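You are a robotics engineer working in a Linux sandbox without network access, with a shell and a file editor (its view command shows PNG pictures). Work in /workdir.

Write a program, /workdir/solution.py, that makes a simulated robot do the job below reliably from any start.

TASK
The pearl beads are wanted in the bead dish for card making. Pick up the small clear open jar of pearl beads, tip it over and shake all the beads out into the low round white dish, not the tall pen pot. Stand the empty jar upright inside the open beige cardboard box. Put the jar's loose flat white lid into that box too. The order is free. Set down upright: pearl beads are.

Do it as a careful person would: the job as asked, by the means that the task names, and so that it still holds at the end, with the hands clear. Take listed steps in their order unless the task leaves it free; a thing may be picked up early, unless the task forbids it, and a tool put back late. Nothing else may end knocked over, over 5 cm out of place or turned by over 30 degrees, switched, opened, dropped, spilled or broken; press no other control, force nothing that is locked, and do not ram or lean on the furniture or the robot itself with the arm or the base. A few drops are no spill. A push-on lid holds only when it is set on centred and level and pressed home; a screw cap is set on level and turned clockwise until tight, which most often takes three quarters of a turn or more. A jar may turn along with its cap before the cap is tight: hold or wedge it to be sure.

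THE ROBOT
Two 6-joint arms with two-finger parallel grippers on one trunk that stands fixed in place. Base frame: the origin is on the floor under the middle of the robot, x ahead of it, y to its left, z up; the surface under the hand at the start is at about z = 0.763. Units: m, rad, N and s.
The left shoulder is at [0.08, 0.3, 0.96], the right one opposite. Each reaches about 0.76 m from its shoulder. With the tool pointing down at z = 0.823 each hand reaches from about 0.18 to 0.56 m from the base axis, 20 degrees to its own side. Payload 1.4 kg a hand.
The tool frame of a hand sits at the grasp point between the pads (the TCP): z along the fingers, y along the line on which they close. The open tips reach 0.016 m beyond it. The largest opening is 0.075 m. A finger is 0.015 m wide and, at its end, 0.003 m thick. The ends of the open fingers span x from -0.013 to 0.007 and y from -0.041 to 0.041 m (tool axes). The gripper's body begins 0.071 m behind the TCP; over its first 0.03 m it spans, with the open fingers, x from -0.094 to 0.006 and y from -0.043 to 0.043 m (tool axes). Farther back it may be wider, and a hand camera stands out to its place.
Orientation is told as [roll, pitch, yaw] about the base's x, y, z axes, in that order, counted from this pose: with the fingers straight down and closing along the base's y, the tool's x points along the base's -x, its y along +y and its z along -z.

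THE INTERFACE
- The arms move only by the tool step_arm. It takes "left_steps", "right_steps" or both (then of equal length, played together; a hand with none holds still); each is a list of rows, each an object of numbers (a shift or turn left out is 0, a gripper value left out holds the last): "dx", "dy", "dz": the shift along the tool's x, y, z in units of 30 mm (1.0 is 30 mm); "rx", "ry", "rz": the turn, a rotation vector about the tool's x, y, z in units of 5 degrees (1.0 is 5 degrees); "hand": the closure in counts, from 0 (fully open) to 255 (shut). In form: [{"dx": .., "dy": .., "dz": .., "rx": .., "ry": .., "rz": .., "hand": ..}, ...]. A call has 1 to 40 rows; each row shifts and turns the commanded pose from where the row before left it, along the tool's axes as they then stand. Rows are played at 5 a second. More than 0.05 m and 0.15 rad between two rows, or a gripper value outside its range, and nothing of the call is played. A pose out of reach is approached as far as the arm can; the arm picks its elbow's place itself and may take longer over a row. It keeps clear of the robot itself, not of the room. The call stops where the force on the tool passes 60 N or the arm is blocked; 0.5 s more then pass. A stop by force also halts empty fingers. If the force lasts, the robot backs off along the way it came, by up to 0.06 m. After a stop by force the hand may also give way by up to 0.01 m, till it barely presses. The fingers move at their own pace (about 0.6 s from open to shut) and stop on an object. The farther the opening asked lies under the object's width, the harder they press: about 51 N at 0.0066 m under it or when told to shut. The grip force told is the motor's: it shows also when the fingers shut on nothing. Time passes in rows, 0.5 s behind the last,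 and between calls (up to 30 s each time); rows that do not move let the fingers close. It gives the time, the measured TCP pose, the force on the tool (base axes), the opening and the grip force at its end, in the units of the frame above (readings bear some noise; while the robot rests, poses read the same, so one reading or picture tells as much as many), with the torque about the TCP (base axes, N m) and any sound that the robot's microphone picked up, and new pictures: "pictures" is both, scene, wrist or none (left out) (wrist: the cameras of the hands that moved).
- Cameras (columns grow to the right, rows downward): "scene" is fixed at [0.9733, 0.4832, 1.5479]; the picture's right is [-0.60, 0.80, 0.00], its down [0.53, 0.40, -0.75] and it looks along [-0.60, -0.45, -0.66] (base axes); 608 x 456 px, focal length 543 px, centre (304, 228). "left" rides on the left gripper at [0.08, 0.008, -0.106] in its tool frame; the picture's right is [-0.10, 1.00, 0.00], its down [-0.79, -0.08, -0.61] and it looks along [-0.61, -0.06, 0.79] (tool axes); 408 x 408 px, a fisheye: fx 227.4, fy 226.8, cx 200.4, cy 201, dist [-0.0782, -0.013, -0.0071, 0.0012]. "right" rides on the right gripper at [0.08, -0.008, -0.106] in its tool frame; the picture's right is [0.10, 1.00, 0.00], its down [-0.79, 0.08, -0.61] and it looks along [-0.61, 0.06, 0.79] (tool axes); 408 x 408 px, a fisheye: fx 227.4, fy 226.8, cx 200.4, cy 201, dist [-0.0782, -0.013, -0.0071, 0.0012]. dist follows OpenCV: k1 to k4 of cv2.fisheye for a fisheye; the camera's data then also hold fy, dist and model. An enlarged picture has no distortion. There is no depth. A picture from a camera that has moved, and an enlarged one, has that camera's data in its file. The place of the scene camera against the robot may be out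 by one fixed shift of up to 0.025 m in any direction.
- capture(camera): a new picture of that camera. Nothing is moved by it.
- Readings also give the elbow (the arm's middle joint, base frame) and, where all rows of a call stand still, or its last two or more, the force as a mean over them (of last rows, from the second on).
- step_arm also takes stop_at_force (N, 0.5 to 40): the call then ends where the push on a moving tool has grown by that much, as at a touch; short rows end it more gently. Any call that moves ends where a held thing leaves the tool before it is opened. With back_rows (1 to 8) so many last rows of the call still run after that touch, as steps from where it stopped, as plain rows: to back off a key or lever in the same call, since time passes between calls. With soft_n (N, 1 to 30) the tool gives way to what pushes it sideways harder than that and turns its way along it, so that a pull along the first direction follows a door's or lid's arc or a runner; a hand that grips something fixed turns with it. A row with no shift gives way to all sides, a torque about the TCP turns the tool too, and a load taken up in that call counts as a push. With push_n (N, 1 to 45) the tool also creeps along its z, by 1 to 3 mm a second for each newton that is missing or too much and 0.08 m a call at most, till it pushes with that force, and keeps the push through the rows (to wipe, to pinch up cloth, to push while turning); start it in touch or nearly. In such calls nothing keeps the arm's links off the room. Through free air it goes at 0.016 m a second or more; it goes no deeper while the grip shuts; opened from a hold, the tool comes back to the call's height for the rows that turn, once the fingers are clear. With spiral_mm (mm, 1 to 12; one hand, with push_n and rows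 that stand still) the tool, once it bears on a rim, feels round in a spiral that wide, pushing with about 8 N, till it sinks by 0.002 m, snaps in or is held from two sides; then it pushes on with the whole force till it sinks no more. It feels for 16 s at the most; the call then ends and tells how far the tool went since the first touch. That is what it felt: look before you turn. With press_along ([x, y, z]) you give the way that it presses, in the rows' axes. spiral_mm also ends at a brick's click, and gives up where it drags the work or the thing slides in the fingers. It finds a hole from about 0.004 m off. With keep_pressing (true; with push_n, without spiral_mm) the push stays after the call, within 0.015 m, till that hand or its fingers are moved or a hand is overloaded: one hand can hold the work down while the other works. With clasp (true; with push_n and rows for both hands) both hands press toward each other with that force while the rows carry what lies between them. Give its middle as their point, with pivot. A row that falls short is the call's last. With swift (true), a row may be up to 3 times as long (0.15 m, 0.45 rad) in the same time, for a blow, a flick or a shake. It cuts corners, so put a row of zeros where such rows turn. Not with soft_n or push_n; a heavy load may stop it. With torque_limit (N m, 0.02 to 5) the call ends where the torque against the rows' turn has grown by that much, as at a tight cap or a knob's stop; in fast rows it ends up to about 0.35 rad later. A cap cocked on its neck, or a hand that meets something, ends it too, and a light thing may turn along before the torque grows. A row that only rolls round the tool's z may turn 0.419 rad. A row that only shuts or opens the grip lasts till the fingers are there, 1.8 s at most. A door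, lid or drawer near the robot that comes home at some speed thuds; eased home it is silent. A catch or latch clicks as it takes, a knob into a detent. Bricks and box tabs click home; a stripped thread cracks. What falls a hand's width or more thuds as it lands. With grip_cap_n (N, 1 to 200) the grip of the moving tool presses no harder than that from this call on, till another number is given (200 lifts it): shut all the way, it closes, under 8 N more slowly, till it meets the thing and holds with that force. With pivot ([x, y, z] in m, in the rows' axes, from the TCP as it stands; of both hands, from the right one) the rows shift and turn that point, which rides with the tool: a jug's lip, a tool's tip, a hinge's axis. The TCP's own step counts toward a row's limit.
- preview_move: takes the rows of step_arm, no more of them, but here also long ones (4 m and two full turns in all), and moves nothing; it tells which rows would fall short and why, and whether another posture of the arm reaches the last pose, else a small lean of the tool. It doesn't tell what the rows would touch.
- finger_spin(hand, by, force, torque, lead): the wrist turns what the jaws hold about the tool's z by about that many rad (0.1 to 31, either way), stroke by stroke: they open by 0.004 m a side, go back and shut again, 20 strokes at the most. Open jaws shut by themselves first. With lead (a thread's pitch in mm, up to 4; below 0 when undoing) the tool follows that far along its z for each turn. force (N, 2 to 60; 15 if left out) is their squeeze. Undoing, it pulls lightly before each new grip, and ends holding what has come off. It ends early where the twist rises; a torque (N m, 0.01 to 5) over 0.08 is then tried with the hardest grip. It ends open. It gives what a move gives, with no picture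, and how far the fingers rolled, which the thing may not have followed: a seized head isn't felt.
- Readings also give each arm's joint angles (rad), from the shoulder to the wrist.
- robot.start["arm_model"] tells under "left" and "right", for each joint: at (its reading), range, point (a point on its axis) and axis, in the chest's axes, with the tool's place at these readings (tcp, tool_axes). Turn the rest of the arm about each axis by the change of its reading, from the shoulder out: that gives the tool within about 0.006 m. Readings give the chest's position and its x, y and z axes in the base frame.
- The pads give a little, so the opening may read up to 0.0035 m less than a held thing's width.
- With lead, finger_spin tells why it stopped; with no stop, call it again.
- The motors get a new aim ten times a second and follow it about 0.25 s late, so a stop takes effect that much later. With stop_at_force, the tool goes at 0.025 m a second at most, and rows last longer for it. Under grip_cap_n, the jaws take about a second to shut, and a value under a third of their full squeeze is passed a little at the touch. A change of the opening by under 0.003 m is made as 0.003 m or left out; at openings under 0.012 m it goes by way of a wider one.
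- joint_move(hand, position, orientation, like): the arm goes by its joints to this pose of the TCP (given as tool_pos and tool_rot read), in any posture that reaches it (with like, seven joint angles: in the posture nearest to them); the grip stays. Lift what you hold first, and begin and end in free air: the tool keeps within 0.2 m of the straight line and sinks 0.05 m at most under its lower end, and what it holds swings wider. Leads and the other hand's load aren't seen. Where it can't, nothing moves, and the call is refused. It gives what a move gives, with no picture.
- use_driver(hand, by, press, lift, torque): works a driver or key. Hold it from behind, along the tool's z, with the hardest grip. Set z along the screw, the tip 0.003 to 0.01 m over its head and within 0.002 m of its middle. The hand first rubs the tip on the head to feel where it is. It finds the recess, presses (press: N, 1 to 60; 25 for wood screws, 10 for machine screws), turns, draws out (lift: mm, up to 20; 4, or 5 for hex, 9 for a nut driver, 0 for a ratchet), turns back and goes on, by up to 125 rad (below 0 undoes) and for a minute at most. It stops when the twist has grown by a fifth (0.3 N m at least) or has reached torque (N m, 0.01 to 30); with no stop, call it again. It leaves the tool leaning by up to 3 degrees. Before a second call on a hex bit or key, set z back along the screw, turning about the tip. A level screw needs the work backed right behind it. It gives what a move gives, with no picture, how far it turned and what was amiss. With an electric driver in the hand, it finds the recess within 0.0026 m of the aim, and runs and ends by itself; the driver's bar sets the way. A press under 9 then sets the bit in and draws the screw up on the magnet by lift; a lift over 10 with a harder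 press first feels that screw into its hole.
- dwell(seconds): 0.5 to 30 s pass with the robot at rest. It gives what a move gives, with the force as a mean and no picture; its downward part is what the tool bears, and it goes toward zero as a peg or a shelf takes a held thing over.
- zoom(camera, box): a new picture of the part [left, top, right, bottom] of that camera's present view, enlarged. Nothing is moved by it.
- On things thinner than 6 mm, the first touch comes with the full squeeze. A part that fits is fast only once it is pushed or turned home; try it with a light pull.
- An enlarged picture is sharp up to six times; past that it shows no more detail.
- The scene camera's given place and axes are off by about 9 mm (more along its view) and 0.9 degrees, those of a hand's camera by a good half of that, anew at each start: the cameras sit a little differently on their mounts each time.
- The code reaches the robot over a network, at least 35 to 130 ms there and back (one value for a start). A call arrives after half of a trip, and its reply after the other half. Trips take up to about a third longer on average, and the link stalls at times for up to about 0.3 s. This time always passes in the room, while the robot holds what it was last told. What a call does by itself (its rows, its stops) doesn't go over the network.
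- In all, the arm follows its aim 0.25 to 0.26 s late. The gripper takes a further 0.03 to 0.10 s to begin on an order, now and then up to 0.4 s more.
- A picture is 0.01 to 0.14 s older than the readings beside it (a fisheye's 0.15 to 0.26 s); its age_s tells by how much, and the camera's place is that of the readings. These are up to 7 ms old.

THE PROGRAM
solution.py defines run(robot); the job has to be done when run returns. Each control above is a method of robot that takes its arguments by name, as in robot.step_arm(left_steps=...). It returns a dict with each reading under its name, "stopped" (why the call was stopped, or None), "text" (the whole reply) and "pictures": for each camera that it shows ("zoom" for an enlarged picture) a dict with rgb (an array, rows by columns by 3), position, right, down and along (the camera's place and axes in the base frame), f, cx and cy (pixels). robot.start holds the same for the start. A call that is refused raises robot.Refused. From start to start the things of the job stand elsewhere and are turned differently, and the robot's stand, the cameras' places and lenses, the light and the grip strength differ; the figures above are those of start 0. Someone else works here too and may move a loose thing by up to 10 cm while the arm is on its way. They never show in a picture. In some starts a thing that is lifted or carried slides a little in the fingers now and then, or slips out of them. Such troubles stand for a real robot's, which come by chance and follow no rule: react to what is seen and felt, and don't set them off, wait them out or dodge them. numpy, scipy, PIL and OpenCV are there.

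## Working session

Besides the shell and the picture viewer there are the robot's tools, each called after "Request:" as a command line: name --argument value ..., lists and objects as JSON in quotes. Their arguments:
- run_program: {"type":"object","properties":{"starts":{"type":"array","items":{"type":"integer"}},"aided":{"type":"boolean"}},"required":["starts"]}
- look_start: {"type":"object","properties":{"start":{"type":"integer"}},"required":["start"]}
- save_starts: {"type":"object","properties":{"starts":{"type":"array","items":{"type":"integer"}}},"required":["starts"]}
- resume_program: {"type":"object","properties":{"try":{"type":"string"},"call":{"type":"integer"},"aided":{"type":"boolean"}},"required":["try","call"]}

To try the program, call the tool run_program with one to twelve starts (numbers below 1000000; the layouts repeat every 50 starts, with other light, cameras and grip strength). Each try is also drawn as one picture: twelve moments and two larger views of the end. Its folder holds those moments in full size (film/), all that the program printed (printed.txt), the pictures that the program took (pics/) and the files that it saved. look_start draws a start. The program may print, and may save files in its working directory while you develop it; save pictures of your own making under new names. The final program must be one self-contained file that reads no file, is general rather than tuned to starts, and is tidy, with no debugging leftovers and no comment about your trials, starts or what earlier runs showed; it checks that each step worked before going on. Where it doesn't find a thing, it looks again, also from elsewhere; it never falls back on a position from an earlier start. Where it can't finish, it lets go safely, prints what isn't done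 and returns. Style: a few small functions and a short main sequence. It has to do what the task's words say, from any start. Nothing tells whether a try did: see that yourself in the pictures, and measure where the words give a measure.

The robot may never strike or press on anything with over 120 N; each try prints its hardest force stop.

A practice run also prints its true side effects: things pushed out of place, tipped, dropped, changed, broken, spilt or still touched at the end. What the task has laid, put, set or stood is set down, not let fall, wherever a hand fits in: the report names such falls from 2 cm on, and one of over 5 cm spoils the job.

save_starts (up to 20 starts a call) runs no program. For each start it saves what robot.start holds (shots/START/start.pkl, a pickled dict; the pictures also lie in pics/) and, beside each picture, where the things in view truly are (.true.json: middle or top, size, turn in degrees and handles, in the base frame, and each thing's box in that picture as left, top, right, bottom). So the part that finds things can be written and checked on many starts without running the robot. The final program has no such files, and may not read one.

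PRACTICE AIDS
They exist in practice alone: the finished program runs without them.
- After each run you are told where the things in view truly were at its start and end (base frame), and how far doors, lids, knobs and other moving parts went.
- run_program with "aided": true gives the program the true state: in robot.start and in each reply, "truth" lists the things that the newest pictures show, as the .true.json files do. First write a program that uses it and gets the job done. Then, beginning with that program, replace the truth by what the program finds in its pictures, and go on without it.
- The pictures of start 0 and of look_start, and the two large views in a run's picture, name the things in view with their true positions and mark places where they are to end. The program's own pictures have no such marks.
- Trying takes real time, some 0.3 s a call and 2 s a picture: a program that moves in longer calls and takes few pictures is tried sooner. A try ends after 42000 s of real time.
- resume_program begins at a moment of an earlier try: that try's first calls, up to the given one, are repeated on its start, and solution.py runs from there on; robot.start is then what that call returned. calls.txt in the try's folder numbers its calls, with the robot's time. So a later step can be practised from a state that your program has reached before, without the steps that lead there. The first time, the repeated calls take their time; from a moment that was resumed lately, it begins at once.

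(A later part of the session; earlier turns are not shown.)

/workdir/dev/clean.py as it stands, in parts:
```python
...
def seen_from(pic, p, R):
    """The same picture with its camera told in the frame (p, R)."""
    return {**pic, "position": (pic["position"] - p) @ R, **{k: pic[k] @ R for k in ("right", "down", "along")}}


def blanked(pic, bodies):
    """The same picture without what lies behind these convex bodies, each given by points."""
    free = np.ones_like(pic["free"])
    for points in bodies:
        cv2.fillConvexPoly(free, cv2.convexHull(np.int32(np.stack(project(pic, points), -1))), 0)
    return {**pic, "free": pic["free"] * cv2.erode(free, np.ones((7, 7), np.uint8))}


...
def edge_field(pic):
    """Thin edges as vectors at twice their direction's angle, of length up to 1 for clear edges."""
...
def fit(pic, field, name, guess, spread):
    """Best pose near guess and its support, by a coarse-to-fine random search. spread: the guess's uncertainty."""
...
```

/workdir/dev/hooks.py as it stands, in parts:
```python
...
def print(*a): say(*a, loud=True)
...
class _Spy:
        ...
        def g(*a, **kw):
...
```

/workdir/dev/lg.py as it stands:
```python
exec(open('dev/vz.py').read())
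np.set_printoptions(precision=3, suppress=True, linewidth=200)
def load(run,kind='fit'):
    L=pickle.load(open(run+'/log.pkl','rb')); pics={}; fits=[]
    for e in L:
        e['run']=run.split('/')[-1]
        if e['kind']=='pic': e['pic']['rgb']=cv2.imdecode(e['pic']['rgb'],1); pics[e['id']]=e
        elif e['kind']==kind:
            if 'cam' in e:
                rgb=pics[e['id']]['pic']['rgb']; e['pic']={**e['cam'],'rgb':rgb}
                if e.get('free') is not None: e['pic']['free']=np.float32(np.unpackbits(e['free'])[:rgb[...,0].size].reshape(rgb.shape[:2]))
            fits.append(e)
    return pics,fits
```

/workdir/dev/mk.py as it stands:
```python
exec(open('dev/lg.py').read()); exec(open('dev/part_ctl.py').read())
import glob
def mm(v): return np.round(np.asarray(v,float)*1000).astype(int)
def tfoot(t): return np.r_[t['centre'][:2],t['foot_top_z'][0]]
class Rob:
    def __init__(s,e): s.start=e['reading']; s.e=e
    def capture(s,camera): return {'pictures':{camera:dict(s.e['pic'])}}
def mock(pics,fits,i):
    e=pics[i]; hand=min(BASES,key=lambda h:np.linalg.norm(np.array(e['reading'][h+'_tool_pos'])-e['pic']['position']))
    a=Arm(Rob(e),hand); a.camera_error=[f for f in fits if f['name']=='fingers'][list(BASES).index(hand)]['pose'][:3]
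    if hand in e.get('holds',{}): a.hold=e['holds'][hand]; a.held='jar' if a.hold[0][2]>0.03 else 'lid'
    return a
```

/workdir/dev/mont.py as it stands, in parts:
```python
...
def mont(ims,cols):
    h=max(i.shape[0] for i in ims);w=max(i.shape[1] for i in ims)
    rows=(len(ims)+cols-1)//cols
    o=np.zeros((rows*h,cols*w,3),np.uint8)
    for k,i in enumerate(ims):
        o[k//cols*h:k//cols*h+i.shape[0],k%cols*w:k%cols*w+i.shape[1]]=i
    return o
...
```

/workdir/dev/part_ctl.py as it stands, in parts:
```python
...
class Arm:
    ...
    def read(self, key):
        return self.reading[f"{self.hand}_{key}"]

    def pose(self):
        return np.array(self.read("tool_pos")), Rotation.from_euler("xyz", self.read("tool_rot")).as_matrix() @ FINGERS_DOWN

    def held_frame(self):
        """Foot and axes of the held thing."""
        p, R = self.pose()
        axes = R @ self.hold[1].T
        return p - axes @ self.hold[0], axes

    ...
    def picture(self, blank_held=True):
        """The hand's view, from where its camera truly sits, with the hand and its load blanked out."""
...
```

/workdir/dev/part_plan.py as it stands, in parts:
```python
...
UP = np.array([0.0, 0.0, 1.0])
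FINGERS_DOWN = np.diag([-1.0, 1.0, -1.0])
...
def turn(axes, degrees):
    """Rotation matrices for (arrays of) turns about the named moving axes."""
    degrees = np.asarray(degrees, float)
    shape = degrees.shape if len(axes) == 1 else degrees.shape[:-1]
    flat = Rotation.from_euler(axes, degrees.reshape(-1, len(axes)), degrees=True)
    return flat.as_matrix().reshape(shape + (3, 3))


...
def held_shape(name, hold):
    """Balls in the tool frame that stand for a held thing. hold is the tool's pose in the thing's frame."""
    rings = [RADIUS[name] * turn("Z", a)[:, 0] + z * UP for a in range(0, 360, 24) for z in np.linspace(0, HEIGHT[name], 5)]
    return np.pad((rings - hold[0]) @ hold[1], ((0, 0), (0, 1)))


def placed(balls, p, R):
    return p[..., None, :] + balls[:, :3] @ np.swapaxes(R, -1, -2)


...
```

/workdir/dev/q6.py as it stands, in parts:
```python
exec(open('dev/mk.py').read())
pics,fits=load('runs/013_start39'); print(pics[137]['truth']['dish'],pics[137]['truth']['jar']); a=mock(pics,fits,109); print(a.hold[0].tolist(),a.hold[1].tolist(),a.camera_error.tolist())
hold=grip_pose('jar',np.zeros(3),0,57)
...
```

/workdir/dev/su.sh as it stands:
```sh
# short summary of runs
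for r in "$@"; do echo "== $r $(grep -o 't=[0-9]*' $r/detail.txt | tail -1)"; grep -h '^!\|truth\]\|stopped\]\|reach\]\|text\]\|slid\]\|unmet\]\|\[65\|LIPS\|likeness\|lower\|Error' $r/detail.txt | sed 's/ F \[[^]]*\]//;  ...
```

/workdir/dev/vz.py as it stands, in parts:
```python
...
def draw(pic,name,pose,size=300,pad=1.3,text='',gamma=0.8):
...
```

```bash
cd /workdir && bash dev/su.sh runs/017_start{89,80,9,8} | grep -v "lower"; grep -h "=> pour\|POUR" runs/017_start{89,80,9,8}/detail.txt | sed 's/np.float64//g' | cut -c1-100; sed -n '/^  #7[0-4] /p; /^. #8[0-6] /p' runs/017_start3/detail.txt | cut -c1-140
```

```text
== runs/017_start89 t=329
#99 [unmet] pick [-2,1,-7]
#116 [truth] dish moved by [-13,-30,0] tilt 0
#117 [truth] dish moved by [-4,-3,0] tilt 0
#118 [truth] dish moved by [-5,-5,0] tilt 0
#140 bead likeness 0.29
#141 LIPS [(102,28,-4,24),(117,32,-4,35),(132,37,-3,57)]
#150 [truth] jar moved by [-1,-2,-2] tilt 0
#164 [truth] jar moved by [-12,58,0] tilt 0
! #165 Trouble: the jar is not where it was
== runs/017_start80 t=283
#38 [truth] lid moved by [-3,1,0] tilt 0
#99 bead likeness 0.74
#100 LIPS [(98,-15,5,18),(116,-13,6,29),(126,-7,7,50)]
#108 [truth] dish moved by [5,24,0] tilt 0
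#109 [truth] dish moved by [2,5,0] tilt 0
#110 [truth] dish moved by [0,11,0] tilt 0
#137 bead likeness 0.31
#138 LIPS [(101,24,5,19),(116,25,7,29),(127,29,7,50)]
#148 [truth] jar moved by [2,0,-2] tilt 0
#191 [truth] jar moved by [-4,-3,0] tilt 0
== runs/017_start9 t=251
! #14 Trouble: the lid stands elsewhere
#81 [reach] go<go_near<pour left -0.15 end -0.15
#82 [text] left hand out of reach,approached as far as the arm can: row 22 (row 22: joint 4,6 at its end (1 is at the shoulder); short 
#82 [reach] go<go_near<pour left -0.15 end -0.15
#83 [text] left hand out of reach,approached as far as the arm can: row 1 (row 1: joint 4,6 at its end (1 is at the shoulder); short by
#83 [reach] go<go_near<pour left -0.33 end -0.33
#84 [text] left hand out of reach,approached as far as the arm can: row 1 (row 1: joint 4,6 at its end (1 is at the shoulder); short by
#84 [unmet] go_near [14,-12,4]
#91 [truth] dish moved by [4,-18,0] tilt 0
#92 [truth] dish moved by [4,-12,0] tilt 0
#93 [truth] dish moved by [2,-9,0] tilt 0
#111 [reach] pour<next_step<attempt left -0.03 end 0.07
#115 bead likeness 0.29
#116 LIPS [(102,21,-5,17),(117,21,-7,24),(128,24,-8,44)]
== runs/017_start8 t=290
#72 [reach] go<go_near<pour left -0.12 end -0.12
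#73 [text] left hand out of reach,approached as far as the arm can: row 24 (row 24: joint 4,6 at its end (1 is at the shoulder); short 
#73 [reach] go<go_near<pour left -0.12 end -0.12
#74 [text] left hand out of reach,approached as far as the arm can: row 1 (row 1: joint 4,6 at its end (1 is at the shoulder); short by
#74 [reach] go<go_near<pour left -0.05 end -0.05
#75 [text] left hand out of reach,approached as far as the arm can: row 1 (row 1: joint 4,6 at its end (1 is at the shoulder); short by
#75 [unmet] go_near [11,-22,7]
#106 bead likeness 0.77
#107 LIPS [(100,-8,2,24),(115,-6,0,29),(120,0,1,41)]
#107 [reach] go<go_near<pour left -0.12 end -0.12
#108 [text] left hand out of reach,approached as far as the arm can: row 4 (row 4: joint 4,6 at its end (1 is at the shoulder); short b
#108 [reach] go<go_near<pour left -0.12 end -0.12
#109 [text] left hand out of reach,approached as far as the arm can: row 2 (row 2: joint 4,6 at its end (1 is at the shoulder); short b
#110 [unmet] go_near [29,-56,-12]
#115 [slid] jar [-3,-1,1] tilt -10.5
#130 [reach] go<pour<next_step left -0.11 end -0.11
#131 [text] left hand out of reach,approached as far as the arm can: row 5 (row 5: joint 4 at its end (1 is at the shoulder); short by 
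#131 [reach] go<pour<next_step left -0.44 end -0.44
#132 [reach] go<pour<next_step left -0.44 end -0.44
#133 [text] left hand out of reach,approached as far as the arm can: row 2 (row 2: joint 4 at its end (1 is at the shoulder); short by 
#133 [reach] go<pour<next_step left -0.44 end -0.44
#134 [text] left hand out of reach,approached as far as the arm can: row 2 (row 2: joint 4 at its end (1 is at the shoulder); short by 
#134 [reach] go<pour<next_step left -0.19 end -0.19
#135 [truth] dish moved by [1,4,0] tilt 0
#135 [text] left hand out of reach,approached as far as the arm can: row 1 (row 1: joint 4 at its end (1 is at the shoulder); short by 
#135 [unmet] pour [3,17,-8]
#135 [reach] go<pour<next_step left -0.44 end -0.44
#136 [text] left hand out of reach,approached as far as the arm can: row 2 (row 2: joint 4 at its end (1 is at the shoulder); short by 
#136 [reach] go<pour<next_step left -0.44 end -0.44
#137 [text] left hand out of reach,approached as far as the arm can: row 2 (row 2: joint 4 at its end (1 is at the shoulder); short by 
#137 [reach] go<pour<next_step left -0.15 end -0.15
#138 [truth] dish moved by [3,9,0] tilt 0
#138 [text] left hand out of reach,approached as far as the arm can: row 1 (row 1: joint 4 at its end (1 is at the shoulder); short by 
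#138 [unmet] pour [4,25,-7]
#138 [reach] pour<next_step<attempt left -0.52 end -0.44
#139 [text] left hand out of reach,approached as far as the arm can: row 1 (row 1: joint 4 at its end (1 is at the shoulder); short by 
#139 [reach] go<pour<next_step left -0.44 end -0.44
#140 [text] left hand out of reach,approached as far as the arm can: row 3 (row 3: joint 4 at its end (1 is at the shoulder); short by 
#140 [reach] go<pour<next_step left -0.44 end -0.44
#141 [text] left hand out of reach,approached as far as the arm can: row 3 (row 3: joint 4 at its end (1 is at the shoulder); short by 
#142 [truth] dish moved by [8,18,0] tilt 0
#142 [unmet] pour [10,42,-7]
#142 [reach] pour<next_step<attempt left -0.53 end -0.44
#143 [text] left hand out of reach,approached as far as the arm can: row 1 (row 1: joint 4 at its end (1 is at the shoulder); short by 
#143 [reach] go<pour<next_step left -0.44 end -0.44
#144 [truth] dish moved by [-1,-4,0] tilt 0
#144 [text] left hand out of reach,approached as far as the arm can: row 5 (row 5: joint 4 at its end (1 is at the shoulder); short by 
#144 [reach] go<pour<next_step left -0.44 end -0.44
#145 [truth] dish moved by [0,-4,0] tilt 0
#145 [text] left hand out of reach,approached as far as the arm can: row 4 (row 4: joint 4 at its end (1 is at the shoulder); short by 
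#146 [truth] dish moved by [5,20,0] tilt 0
#146 [unmet] pour [13,53,-8]
#146 [reach] pour<next_step<attempt left -0.54 end -0.44
#147 [truth] dish moved by [-3,-10,0] tilt 0
#147 [text] left hand out of reach,approached as far as the arm can: row 1 (row 1: joint 4 at its end (1 is at the shoulder); short by 
#147 [reach] pour<next_step<attempt left -0.12 end 0.69
#148 [truth] dish moved by [-12,-30,0] tilt 0
#148 [text] left hand out of reach,approached as far as the arm can: row 1 (row 1: joint 4 at its end (1 is at the shoulder); short by 
#150 bead likeness 0.36
#150 [reach] tip_back<pour<next_step left -0.03 end 0.25
#151 [truth] dish moved by [-2,-13,0] tilt 0
#151 LIPS [(100,-13,3,18),(115,-13,3,35),(130,-15,0,61)]
#158 [truth] jar moved by [2,0,-2] tilt 0
  #108 POUR left 0 ((0.019256117333706257), (73.06842809820954), np.int64(-25))
  #110   => pour dish 0.77 d [-2, -4, 2] off [2, -8, 10]
  #115   => pour dish 0.68 d [-10, 11, -6] off [-8, 3, 4]
  #67 POUR left 0 ((0.019485627672939747), (-100.89856701637522), np.int64(25))
  #69   => pour dish 0.72 d [3, 4, -3] off [1, 2, 5]
  #74   => pour dish 0.6 d [0, -7, 1] off [1, -5, 7]
  #100 POUR left 1 ((0.019485627672939758), (-101.20833821135189), np.int64(25))
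  #102   => pour dish 0.71 d [0, 9, -3] off [0, 1, 4]
  #107   => pour dish 0.59 d [0, -5, 2] off [0, -4, 6]
  #81 POUR left 0 ((0.021413911772040384), (101.97021696886564), np.int64(-10))
  #85   => pour dish 0.8 d [-1, 0, -12] off [-7, 1, 1]
  #90   => pour dish 0.56 d [7, 9, 6] off [1, 10, 7]
  #72 POUR left 0 ((0.022112964935067998), (-100.14207414548802), np.int64(10))
  #76   => pour dish 0.78 d [-1, -4, 6] off [3, -4, 4]
  #81   => pour dish 0.66 d [-2, 2, -5] off [2, -2, 0]
  #107 POUR left 1 ((0.022112964935068), (-100.49807104521585), np.int64(10))
  #111   => pour dish 0.74 d [2, -3, 6] off [3, -5, 5]
  #116   => pour dish 0.63 d [0, 1, -7] off [3, -4, -2]
  #70 check_hold<pick<next_step jar 0.25 d=[2, 0, 0] [0.  0.2 5.7] 
  #70 check_hold<pick<next_step jar 0.31 d=[10, 0, -3] [0.  0.4 8.1] 
  #70   hold jar bel-true [3, 5, 25] tilt bel 1 true 2
  #70 POUR left 0 (np.float64(0.021768985788042605), np.float64(-79.98139148654019), np.int64(10))
  #70 [reach] go<go_near<pour left -0.11 end -0.11
  #71 [text] left hand out of reach, approached as far as the arm can: row 27 (row 27: joint 4, 6 at its end (1 is at the shoulder); short b
  #71 [reach] go<go_near<pour left -0.11 end -0.11
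  #72 [text] left hand out of reach, approached as far as the arm can: row 1 (row 1: joint 4, 6 at its end (1 is at the shoulder); short by 
  #73 [unmet] go_near [17, -32, 7] F [-6.3, -6.2, -1.4]
  #74 sight<home_in<pour dish 0.36 d=[-3, -23, 11] [ 0.  -0.2 -1.4] off [3, -17, -2]
  #74   => pour dish 0.36 d [-7, -23, 9] off [-1, -16, -4]
  #74   => home_in dish 0.35 d [-2, 5, 4] off [0, -94, -9]
  #74   => home_in dish 0.36 d [-7, 12, 9] off [-1, -16, -4]
  #74   => home_in dish 0.36 d [18, 12, 9] off [-1, -16, -3]
  #74   => home_in dish 0.39 d [24, -38, 27] off [120, -96, 14]
  #74 LIPS 
  #81 close_up<survey<look_around dish 0.17 d=[10, -15, -1] [0. 0. 0.] off [-1, -560, -1]
  #82 close_up<survey<look_around dish 0.18 d=[3, -6, -21] [0. 0. 0.] off [-7, -581, -18]
  #83 close_up<survey<look_around dish 0.20 d=[-13, 25, -17] [0. 0. 0.] off [188, -209, -11]
  #85 [stopped] stopped in row 8 (left hand): the held thing left the tool; the commanded pose is now the measured one
  #85 [text] heard: thud
! #85 Trouble: the right arm stopped: stopped in row 8 (left hand): the held thing left the tool; the commanded pose is now the measured one
```

```bash
cd /workdir && sed -n '/plan_grip \[.jar/,/#70 POUR/p' runs/017_start3/detail.txt | head -8 | cut -c1-140; grep -h "hold jar" runs/017_start{8,9,80,89}/detail.txt | cut -c1-100| head -30; cat > dev/q9.py <<'E'
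exec(open('dev/mk.py').read())
pics,fits=load('runs/017_start3'); ims=[]
for i in pics:
    if 60<i<86 and 'dist' in pics[i]['pic']: ims.append(pics[i]['pic']['rgb'][...,::-1]); print(i,pics[i]['truth']['jar'],pics[i]['reading']['left_tool_pos'],pics[i]['reading']['left_grip_width'])
_,M=load('runs/017_start3','move'); print([(e['id'],e['reading']['time_s'],e['reading']['left_grip_width'],e['reading']['left_grasp_force']) for e in M if 65<e['id']<87])
pics,fits=load('runs/017_start8'); ims+=[pics[i]['pic']['rgb'][...,::-1] for i in (72,80,105,115)]
cv2.imwrite('dev/out/a.png',mont([np.uint8((i[60:330,70:340]/255.)**0.7*255) for i in ims],8))
E
python dev/q9.py
```

```text
  #51 plan_grip ['jar'] 16 left 8
  #54 sight<home_in<pick jar 0.60 d=[-11, -6, -14] [0.  0.5 3.1] off [1, 1, -15]
  #60 sight<home_in<pick jar 0.63 d=[-7, 5, 1] [0.  2.3 4.3] off [3, 4, -13]
  #63 sight<home_in<pick jar 0.64 d=[-5, 3, 0] [0. 1. 3.] off [5, 4, -12]
  #67 t=99.2 fingers left 0 w=0.0559 F=[-1.2, 1.0, 1.8]
  #70 check_hold<pick<next_step jar 0.25 d=[2, 0, 0] [0.  0.2 5.7] 
  #70 check_hold<pick<next_step jar 0.31 d=[10, 0, -3] [0.  0.4 8.1] 
  #70   hold jar bel-true [3, 5, 25] tilt bel 1 true 2
  #72   hold jar bel-true [4, 4, -3] tilt bel 1 true 0
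  #80   hold jar bel-true [0, -1, -4] tilt bel 50 true 45
  #105   hold jar bel-true [1, 2, -5] tilt bel 70 true 61
  #115   hold jar bel-true [0, -1, -2] tilt bel 40 true 41
  #149   hold jar bel-true [1, 5, -3] tilt bel 126 true 127
  #184   hold jar bel-true [2, 4, 4] tilt bel 0 true 1
  #186   hold jar bel-true [2, -1, 0] tilt bel 1 true 2
  #81   hold jar bel-true [-3, -5, 14] tilt bel 1 true 1
  #89   hold jar bel-true [1, 9, 5] tilt bel 50 true 47
  #114   hold jar bel-true [1, 6, 7] tilt bel 71 true 67
  #148   hold jar bel-true [7, 0, -1] tilt bel 2 true 0
  #151   hold jar bel-true [6, 2, -6] tilt bel 0 true 1
  #67   hold jar bel-true [1, -4, 9] tilt bel 1 true 1
  #73   hold jar bel-true [0, -6, 3] tilt bel 50 true 48
  #98   hold jar bel-true [0, 0, 3] tilt bel 70 true 66
  #106   hold jar bel-true [1, -5, 1] tilt bel 50 true 46
  #136   hold jar bel-true [0, 0, 3] tilt bel 71 true 67
  #180   hold jar bel-true [0, 3, 8] tilt bel 3 true 0
  #183   hold jar bel-true [1, -1, 3] tilt bel 0 true 2
  #70   hold jar bel-true [4, 4, 6] tilt bel 3 true 0
  #108   hold jar bel-true [3, -6, 9] tilt bel 4 true 0
  #114   hold jar bel-true [-1, -2, -2] tilt bel 50 true 52
  #139   hold jar bel-true [-4, -5, -3] tilt bel 71 true 73
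  #191   hold jar bel-true [4, 5, 4] tilt bel 3 true 0
  #193   hold jar bel-true [3, 1, -2] tilt bel 1 true 4
63 {'name': 'pearl beads jar', 'centre': [0.606, 0.117, 0.791], 'size': [0.058, 0.058, 0.066], 'yaw': -21.0, 'tilt': 0, 'foot_top_z': [0.758, 0.824]} [0.6178, 0.1166, 0.7934] 0.075
70 {'name': 'pearl beads jar', 'centre': [0.585, 0.124, 0.852], 'size': [0.058, 0.058, 0.066], 'yaw': -19.0, 'tilt': 2, 'foot_top_z': [0.817, 0.886]} [0.5909, 0.1286, 0.884] 0.0499
74 {'name': 'pearl beads jar', 'centre': [0.435, 0.441, 0.867], 'size': [0.058, 0.058, 0.066], 'yaw': -71.0, 'tilt': 8, 'foot_top_z': [0.828, 0.905]} [0.4388, 0.4309, 0.9128] 0.0499
[(66, 97.4, 0.075, 0.0), (67, 99.2, 0.0559, 50.6), (68, 102.6, 0.0499, 50.2), (69, 103.8, 0.0499, 49.8), (71, 111.9, 0.0499, 50.3), (72, 112.8, 0.0499, 50.3), (73, 113.6, 0.0499, 50.4), (77, 127.4, 0.0499, 50.2), (78, 132.7, 0.0497, 49.8), (79, 133.7, 0.0497, 49.5), (84, 139.8, 0.0497, 49.4), (85, 142.5, 0.0, 38.2)]
```

View /workdir/dev/out/a.png

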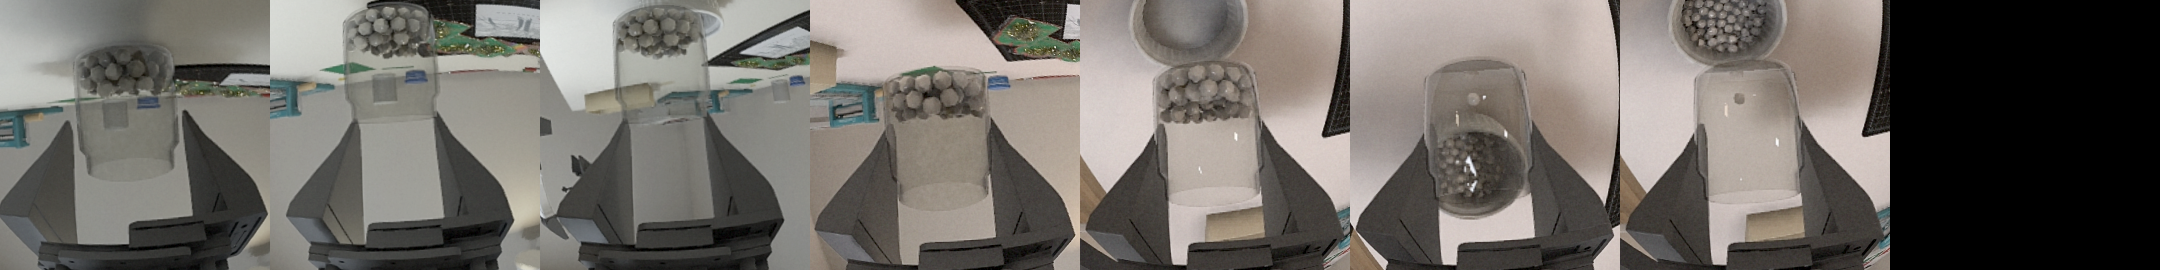

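```bash
cd /workdir && grep -h -B3 -A2 "truth\] dish moved by \[[0-9][0-9]" runs/017_start6/detail.txt | cut -c1-110; ls runs/014_start39/pics | head -3; cat runs/014_start39/pics/$(ls runs/014_start39/pics | grep zoom.json | head -1); cat > dev/q10.py <<'E'
exec(open('dev/mk.py').read())
pics,fits=load('runs/013_start39'); a0=mock(pics,fits,109); p0,R0=a0.pose(); c0=(pics[109]['pic']['position']-p0)@R0
fs=sorted(glob.glob('runs/014_start39/pics/*zoom.png')); ims=[]
P=pics[109]['pic']; A0=np.array([P['right'],P['down'],P['along']])@R0
def rd(f):
    j=json.load(open(f[:-3]+'json')); return {**{k:(np.array(v) if isinstance(v,list) else v) for k,v in j.items()},'rgb':cv2.imread(f)[...,::-1]}
x,y=(210-P['cx'])/P['f'],(180-P['cy'])/P['fy']; th=np.hypot(x,y); Q=Rotation.from_rotvec(np.array([-y,x,0])).as_matrix(); A=Q.T@A0
u=turn('Z',72)[:,0]; B=np.array([u,np.cross(UP,u),UP])
for f in fs[:9]:
    pic=rd(f); R=np.array([pic['right'],pic['down'],pic['along']]).T@A; p=pic['position']-R@c0
    a0.reading={**a0.reading,'left_tool_pos':p,'left_tool_rot':Rotation.from_matrix(R@FINGERS_DOWN).as_euler('xyz')}; a0.robot.e={'pic':pic}
    VIEW_RADIUS=1000; pic=a0.picture(blank_held=False); foot,ax=a0.held_frame(); tilt=np.degrees(np.arccos(ax[2,2]))
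    q=seen_from(pic,foot,ax); hp,hs=fit(q,edge_field(q),'jar',np.zeros(6),[0.006,0.001,0.006,0,1.2,5])
    S=held_shape('jar',a0.hold).reshape(-1,5,4)[:,:2].reshape(-1,4); pic=blanked(pic,[placed(S,p,R)])
    lip=foot+0.066*ax[:,2]+0.025*(u*np.cos(np.radians(tilt))-UP*np.sin(np.radians(tilt))); g=np.r_[lip+0.005*u-UP*(0.046+np.interp(tilt,[70,80,90],[35,26,19])/1000),0]
    o=[]
    for d in ([0.005,0.005,0],[-0.005,-0.005,0],[0.025,0,0],[0,0.025,0],[-0.025,0,0],[0,-0.025,0]):
        F=edge_field(pic); pose,s=fit(pic,F,'dish',np.r_[g[:3]+d,0,2.6,-3],[0.004,0.004,0.003,0,1,1]); o.append(f'{s:.2f}'+(str(mm(B@(pose[:3]-g[:3]))) if len(o)<2 else ''))
        if len(o)==1: p2=dict(pic); p2['rgb']=np.uint8(pic['rgb']*(0.6+0.4*pic['free'][...,None])); ims.append(draw(p2,'dish',pose,260,1.3,f"{tilt:.0f}",0.6))
    print(round(tilt),*o,'hold',round(hs,2),mm(hp[:3]),np.round(hp[4:],1))
cv2.imwrite('dev/out/a.png',mont(ims[:7],7))
E
python dev/q10.py
```

```text
  #10 close_up<survey<look_around lid 0.83 d=[5, -3, 8] [0. 0. 0.] off [-7, -15, 12]
  #10 plan_grip ['lid'] 14 right 4
  #13 sight<home_in<pick lid 0.70 d=[15, 24, 0] [ 0.   0.7 -4.3] off [3, 11, 5]
  #15 [truth] dish moved by [84, -15, 0] tilt 0
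  #17 sight<home_in<pick lid 0.72 d=[9, 2, 2] [ 0.  -0.1 -3.5] off [2, 11, 5]
  #20 sight<home_in<pick lid 0.73 d=[5, -2, 0] [ 0.  -0.1 -4.4] off [5, 9, 4]
133_left.json
133_left.png
134_left.json
{"position": [0.499, 0.0897, 0.9419], "right": [-0.7823, 0.4941, -0.3793], "down": [0.3136, 0.8386, 0.4454], "along": [0.5382, 0.2295, -0.811], "f": 422.5, "cx": 178.1, "cy": 258.8, "age_s": 0.211}65 0.37[-5 -3  0] 0.39[-9  1  5] 0.30 0.19 0.17 0.28 hold 0.31 [-5  1 -8] [ 0.  -8.1]
70 0.39[-5 -4  4] 0.40[-6 -3  4] 0.30 0.20 0.16 0.32 hold 0.35 [-2  2 -8] [ 1.1 -8.4]
75 0.22[ 4 -3 -1] 0.37[-10  -1   4] 0.24 0.20 0.18 0.28 hold 0.33 [-5  2 -8] [ 0.8 -8.1]
80 0.27[  0 -11  -2] 0.33[-10   0   4] 0.26 0.23 0.14 0.25 hold 0.32 [ 1 -1 -7] [ 1.3 -8.2]
85 0.26[ 10 -10   6] 0.27[-8  0  6] 0.26 0.23 0.14 0.27 hold 0.33 [ 1  1 22] [ 0.4 -7.9]
90 0.25[11 -3  2] 0.29[-4 -4  0] 0.28 0.25 0.17 0.27 hold 0.32 [ -3   0 -10] [0.1 4.7]
96 0.25[ 6 -4 -3] 0.29[-9 -4  0] 0.26 0.25 0.18 0.24 hold 0.39 [-2  2 -8] [-0.3 -8.1]
100 0.28[ 2 -1  0] 0.26[-4  0  0] 0.25 0.27 0.22 0.28 hold 0.45 [-2  4 -8] [ 0.3 -8.2]
105 0.27[ 4 -1  3] 0.33[-7 -6 -2] 0.26 0.28 0.22 0.29 hold 0.36 [-4  2 -8] [ 1.5 -8.3]
```

View /workdir/dev/out/a.png

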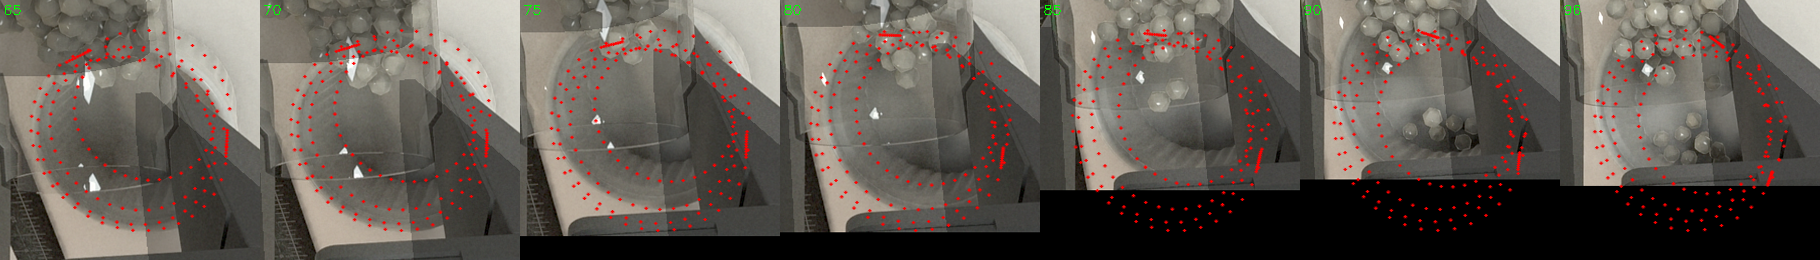

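```bash
cd /workdir && cat dev/build.sh && cat dev/part_plan.py
```

```text
cd /workdir; cat dev/part_plan.py dev/part_vis.py dev/part_ctl.py > dev/clean.py; cat dev/clean.py dev/hooks.py > solution.py; python -c "import ast;ast.parse(open('solution.py').read())"
import cv2
import numpy as np
from scipy.ndimage import uniform_filter1d
from scipy.spatial.transform import Rotation

UP = np.array([0.0, 0.0, 1.0])
FINGERS_DOWN = np.diag([-1.0, 1.0, -1.0])
BASES = {"left": np.array([0.06, 0.3, 0.96]), "right": np.array([0.06, -0.3, 0.96])}

RADIUS = {"jar": 0.029, "lid": 0.0295, "dish": 0.045}
HEIGHT = {"jar": 0.066, "lid": 0.012, "dish": 0.046, "box": 0.06}
BOX_HALF = np.array([0.075, 0.1075])
BEAD_RADIUS = 0.004
WORK_AREA = (np.array([0.52, -0.04, 0.76]), 0.33, 0.6)
LEANS = np.array([0, 10, 18, 26, 33, 40, 46, 52, 57, 62])   # degrees of the fingers from the vertical
POUR_TILTS = np.arange(0, 131, 5)
LOOK_TILT = 50      # no bead leaves the jar up to this tilt
FRICTION_PLAY = np.array([0.015, 0.015, 0.06])  # how far friction alone can hold a hand back from its aim
HOVER = 0.1         # height at which things are carried
AMPLE = 0.009       # safety margin that needs no bettering
HOPELESS = -0.03    # margin of what is out of reach
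SEEN, SURE = 0.42, 0.58     # shares of an outline that have to show in a picture
VIEW_RADIUS = 220   # pixels of a hand camera's round picture


# ---------------------------------------------------------------- geometry
def turn(axes, degrees):
    """Rotation matrices for (arrays of) turns about the named moving axes."""
    degrees = np.asarray(degrees, float)
    shape = degrees.shape if len(axes) == 1 else degrees.shape[:-1]
    flat = Rotation.from_euler(axes, degrees.reshape(-1, len(axes)), degrees=True)
    return flat.as_matrix().reshape(shape + (3, 3))


def apply(R, v):
    return (R @ np.asarray(v, float)[..., None])[..., 0]


def bearing(hand, p):
    """Direction of a point from an arm's base, in degrees."""
    d = p - BASES[hand]
    return np.degrees(np.arctan2(d[..., 1], d[..., 0]))


def joint_room(hand, p, R):
    """How far (rad) the arm's joints stay from their ends at these tool poses; below 0 is out of reach."""
    x, z = R[..., 0], R[..., 2]
    wrist = p - 0.166 * z - 0.0438 * x - BASES[hand]
    out = wrist * [1, 1, 0]
    span = np.linalg.norm(out, axis=-1)
    out = out / span[..., None]
    swing = np.arcsin(np.clip((z * np.cross(UP, out)).sum(-1), -1, 1))
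    pitch = np.arctan2((z * out).sum(-1), z[..., 2]) % (2 * np.pi)
    level = np.cos(pitch)[..., None] * out - np.sin(pitch)[..., None] * UP
    roll = np.arctan2((np.cross(level, x) * z).sum(-1), (level * x).sum(-1))
    r, h = span - 0.02 - 0.0742 * np.sin(pitch), wrist[..., 2] - 0.0742 * np.cos(pitch)
    upper, fore = 0.264, 0.2522
    bend = np.arccos(np.clip((r * r + h * h - upper ** 2 - fore ** 2) / (2 * upper * fore), -1, 1))
    shoulder = np.arctan2(r, h) - np.arctan2(fore * np.sin(bend), upper + fore * np.cos(bend))
    stretch = 8 * (upper + fore - 0.002 - np.hypot(r, h))
    return np.min([stretch, 2.8 - bend, 1.536 + shoulder, 1.536 - abs(pitch - shoulder - bend - 0.24),
                   1.536 - abs(swing), 2.059 - abs(roll)], axis=0)


def hand_shape(opening):
    """Balls (x, y, z, radius) in the tool frame that stand for fingers, body, wrist and camera."""
    plate = [(0.006, z) for z in np.arange(0.015, -0.08, -0.011)]
    plate += [(-0.007, 0.015), (-0.016, 0.004), (-0.025, -0.007), (-0.034, -0.018), (-0.043, -0.029),
              (-0.052, -0.04), (-0.064, -0.051), (-0.078, -0.058), (-0.094, -0.062), (-0.094, -0.075)]
    balls = [(x, side * (opening / 2 + share * np.interp(-z, [-0.016, 0.02, 0.062], [0.003, 0.009, 0.029])), z, 0)
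             for x, z in plate for side in (-1, 1) for share in (0, 1)]
    balls += [(x, y, z, 0.005) for x in (-0.09, 0.002) for y in (-0.04, -0.02, 0, 0.02, 0.04) for z in (-0.075, -0.095)]
    balls += [(x, 0, -0.125, 0.009) for x in np.arange(0, 0.08, 0.012)]
    balls += [(0.086, 0, -0.12, 0.02), (-0.085, 0, -0.112, 0.018), (-0.044, 0, -0.125, 0.033), (-0.044, 0, -0.166, 0.048)]
    return np.array(balls, float)


def held_shape(name, hold):
    """Balls in the tool frame that stand for a held thing. hold is the tool's pose in the thing's frame."""
    rings = [RADIUS[name] * turn("Z", a)[:, 0] + z * UP for a in range(0, 360, 24) for z in np.linspace(0, HEIGHT[name], 5)]
    return np.pad((rings - hold[0]) @ hold[1], ((0, 0), (0, 1)))


def placed(balls, p, R):
    return p[..., None, :] + balls[:, :3] @ np.swapaxes(R, -1, -2)


def distance(points, world, skip=()):
    """Distance of points from the things on the table. A thing's place is (x, y, z of its foot, yaw)."""
    nearest = np.full(points.shape[:-1], 1.0)
    for name, place in world.items():
        if name in skip:
            continue
        d = points - place[:3]
        if name == "box":
            aside = abs((abs(d @ turn("Z", place[3]))[..., :2] - BOX_HALF + 0.002).max(-1)) - 0.002
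        else:
            aside = np.hypot(d[..., 0], d[..., 1]) - RADIUS[name]
        above = d[..., 2] - HEIGHT[name]
        gap = np.hypot(np.maximum(aside, 0), np.maximum(above, 0)) + np.minimum(np.maximum(aside, above), 0)
        nearest = np.minimum(nearest, gap)
    return nearest


def in_box(name, world):
    if name not in world or "box" not in world:
        return False
    inside = abs((world[name][:3] - world["box"][:3]) @ turn("Z", world["box"][3]))
    return bool((inside[:2] < BOX_HALF - 0.015).all())


# ---------------------------------------------------------------- planning
def grip_pose(name, foot, heading, lean):
    """Tool pose that grips a thing standing at foot, with the fingers leaning toward heading."""
    R = turn("ZY", np.stack(np.broadcast_arrays(heading, -lean), -1)) @ FINGERS_DOWN
    if name == "lid":
        lowest_corner = R @ [0.007, 0, 0.016]
        return foot - 0.012 * R[..., 2] * [1, 1, 0] + (0.0035 - lowest_corner[..., 2:]) * UP, R
    return foot + 0.044 * UP + 0.004 * R[..., 2], R


def way_out(R):
    """The way from a grip into free air: up, and back the more the fingers lean."""
    return UP - 0.3 * R[..., 2] * [1, 1, 0]


def rate_grips(hand, name, feet, world):
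    """Safety margins (m) and best headings for gripping or setting down a thing, by place and lean."""
    feet = np.asarray(feet)[:, None, None, :3]
    aside = np.arange(-84, 85, 12)
    heading = bearing(hand, feet) + aside
    p, R = grip_pose(name, feet, heading, LEANS[:, None])
    balls = hand_shape(0.075)
    room = np.minimum(joint_room(hand, p, R), joint_room(hand, p + HOVER * way_out(R), R))
    ok = room > 0
    margin = np.where(ok, np.minimum(0.12 * room + 0.003, 0.022), HOPELESS)
    points, out = placed(balls, p[ok], R[ok]), way_out(R[ok])[:, None]
    over_table = points[..., 2] - balls[:, 3] - feet[0, 0, 0, 2]
    gaps = [over_table[:, balls[:, 2] < -0.05].min(-1) + 0.002]
    gaps += [(distance(points + rise * out, world, [name]) - balls[:, 3]).min(-1) for rise in (0, 0.02, 0.045)]
    margin[ok] = np.minimum(margin[ok], np.min(gaps, axis=0))
    margin -= 2e-5 * abs(aside)
    best = margin.argmax(-1)[..., None]
    return margin.max(-1), np.take_along_axis(np.broadcast_to(heading, margin.shape), best, -1)[..., 0]


def limited(rated, room):
    """Each hand's margins and headings, given the room that each place leaves."""
    return {hand: (np.minimum(m, room[:, None]) + 0.03 * room[:, None], h) for hand, (m, h) in rated.items()}


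def rate_box(name, world):
    """Places in the box with, for each hand, the margins and headings of setting a thing down there."""
    grid = np.array([(x, y, 0.001) for x in np.linspace(-0.028, 0.028, 5) for y in np.linspace(-0.06, 0.06, 9)])
    spots = world["box"][:3] + grid @ turn("Z", world["box"][3]).T
    other = "jar" if name == "lid" else "lid"
    room = np.minimum((BOX_HALF - 0.003 - abs(grid[:, :2])).min(1),
                      np.linalg.norm(spots[:, :2] - world[other][:2], axis=1) - RADIUS[other]) - RADIUS[name]
    if name == "lid" and not in_box("jar", world):
        for_jar = np.max([m.max(1) for m, _ in rate_box("jar", {**world, "lid": world["jar"]})[1].values()], axis=0)
        apart = np.linalg.norm(spots[:, None] - spots, axis=-1) - RADIUS["jar"] - RADIUS["lid"]
        room = np.minimum(room, np.minimum(apart, for_jar).max(1))
    return spots, limited({hand: rate_grips(hand, name, spots, world) for hand in BASES}, room)


def rate_table(name, world, spots, onward):
    """The same for places on the table, from which a new grip has to go on with the margins onward[hand][lean]."""
    rated = {hand: rate_grips(hand, name, spots, world) for hand in BASES}
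    room = np.max([np.minimum(rated[hand][0], onward[hand]).max(1) for hand in BASES], axis=0)
    room = np.minimum(room, distance(spots + 0.005 * UP, world, [name]) - RADIUS[name] - 0.01)
    room[[in_box(name, {**world, name: spot}) for spot in spots]] = HOPELESS
    return spots, limited(rated, room)


def pour_poses(world, hold, toward, spin):
    """Tool poses (tilt, choice) that tip the jar about its lip, with the lip as low over the dish as is safe."""
    dish, (grip_p, grip_R) = world["dish"][:3], hold
    balls = np.vstack([hand_shape(0.058), held_shape("jar", hold)])
    toward, spin, tilt = np.broadcast_arrays(toward, spin, POUR_TILTS[:, None])
    tipped = turn("ZY", np.stack([toward, tilt], -1))
    jar_R = tipped @ turn("Z", spin)
    short = np.interp(tilt, [120, 130], [0.02, 0.016])[..., None]
    foot = dish - short * turn("Z", toward)[..., 0] - apply(tipped, [0.025, 0, HEIGHT["jar"]])
    p, R = foot + apply(jar_R, grip_p), jar_R @ grip_R
    points, sway = placed(balls, p, R), np.interp(tilt, [120, 130], [0.008, 0.018])[..., None]
    ground = np.full(points.shape[:-1], dish[2])
    for name in ("dish", "box"):
        near = distance(points * [1, 1, 0] + world[name][2] * UP, {name: world[name]}) < balls[:, 3] + sway
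        ground = np.maximum(ground, dish[2] + near * HEIGHT[name])
    lip = (ground + 0.009 + balls[:, 3] - points[..., 2]).max(-1)
    lip = np.maximum(lip, uniform_filter1d(lip, 3, axis=0))
    return p + lip[..., None] * UP, R, lip


def beyond_dish(toward):
    """The shift of the tipped jar that gives the hand's camera a free view of the dish."""
    return 0.105 * turn("Z", toward)[..., 0] + 0.03 * UP


def plan_pour(hand, world, hold):
    """Margin, pouring direction and the jar's spin for the lowest pour that the arm can follow."""
    aside, spin = [a.ravel() for a in np.meshgrid(np.arange(-104, 105, 8), np.arange(-60, 61, 5))]
    toward = bearing(hand, world["dish"][:3]) + aside - spin
    p, R, lip = pour_poses(world, hold, toward, spin)
    early = POUR_TILTS <= LOOK_TILT
    room = np.minimum(joint_room(hand, p, R).min(0), joint_room(hand, p[early] + beyond_dish(toward), R[early]).min(0))
    drop = lip[POUR_TILTS >= 105].mean(0) - HEIGHT["dish"]
    margin = np.where(room > 0.02, np.minimum(0.16 * room, 0.014) + 0.3 * (0.045 - drop), HOPELESS)
    best = margin.argmax()
    return margin[best], toward[best], spin[best]


def rate_aim(name, world, full):
    """For each hand and lean, the margin of what is next to do with a thing: pouring from it, or boxing it."""
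    if name == "jar" and full:
        holds = [grip_pose("jar", np.zeros(3), 0, lean) if lean > 55 else None for lean in LEANS]
        return {hand: [plan_pour(hand, world, hold)[0] if hold else HOPELESS for hold in holds] for hand in BASES}
    return {hand: margins.max(0) for hand, (margins, _) in rate_box(name, world)[1].items()}


def plan_grip(name, world, spots, full):
    """Margin, hand and lean to pick a thing up with: for its aim, or for a better place if that is much safer."""
    def best(onward):
        margins = {hand: np.minimum(rate_grips(hand, name, [world[name]], world)[0][0], onward[hand]) - 2e-5 * LEANS
                   for hand in BASES}
        return max((m.max(), hand, m.argmax()) for hand, m in margins.items())

    aim = rate_aim(name, world, full)
    direct = best(aim)
    if direct[0] >= AMPLE:
        return direct
    relayed = best({hand: m.max(0) for hand, (m, _) in rate_table(name, world, spots, aim)[1].items()})
    return relayed if relayed[0] > direct[0] + 0.004 else direct


def plan_put(hand, lean, name, world, spots, full):
    """Margin, place and heading to set a held thing down with: in the box, or where a new grip does much better."""
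    def best(places, rated):
        margins, headings = rated[hand]
        i = margins[:, lean].argmax()
        return margins[i, lean], places[i], headings[i, lean]

    direct = (-1, None, None) if name == "jar" and full else best(*rate_box(name, world))
    if direct[0] >= AMPLE:
        return direct
    relayed = best(*rate_table(name, world, spots, rate_aim(name, world, full)))
    return relayed if relayed[0] > direct[0] + 0.004 else direct


def spots_between(world):
    """Places between the things, which are sure to be on the table."""
    shares = np.array([w for w in np.ndindex(7, 7, 7, 7) if sum(w) == 6]) / 6
    return shares @ np.array(list(world.values()))[:, :3]
```

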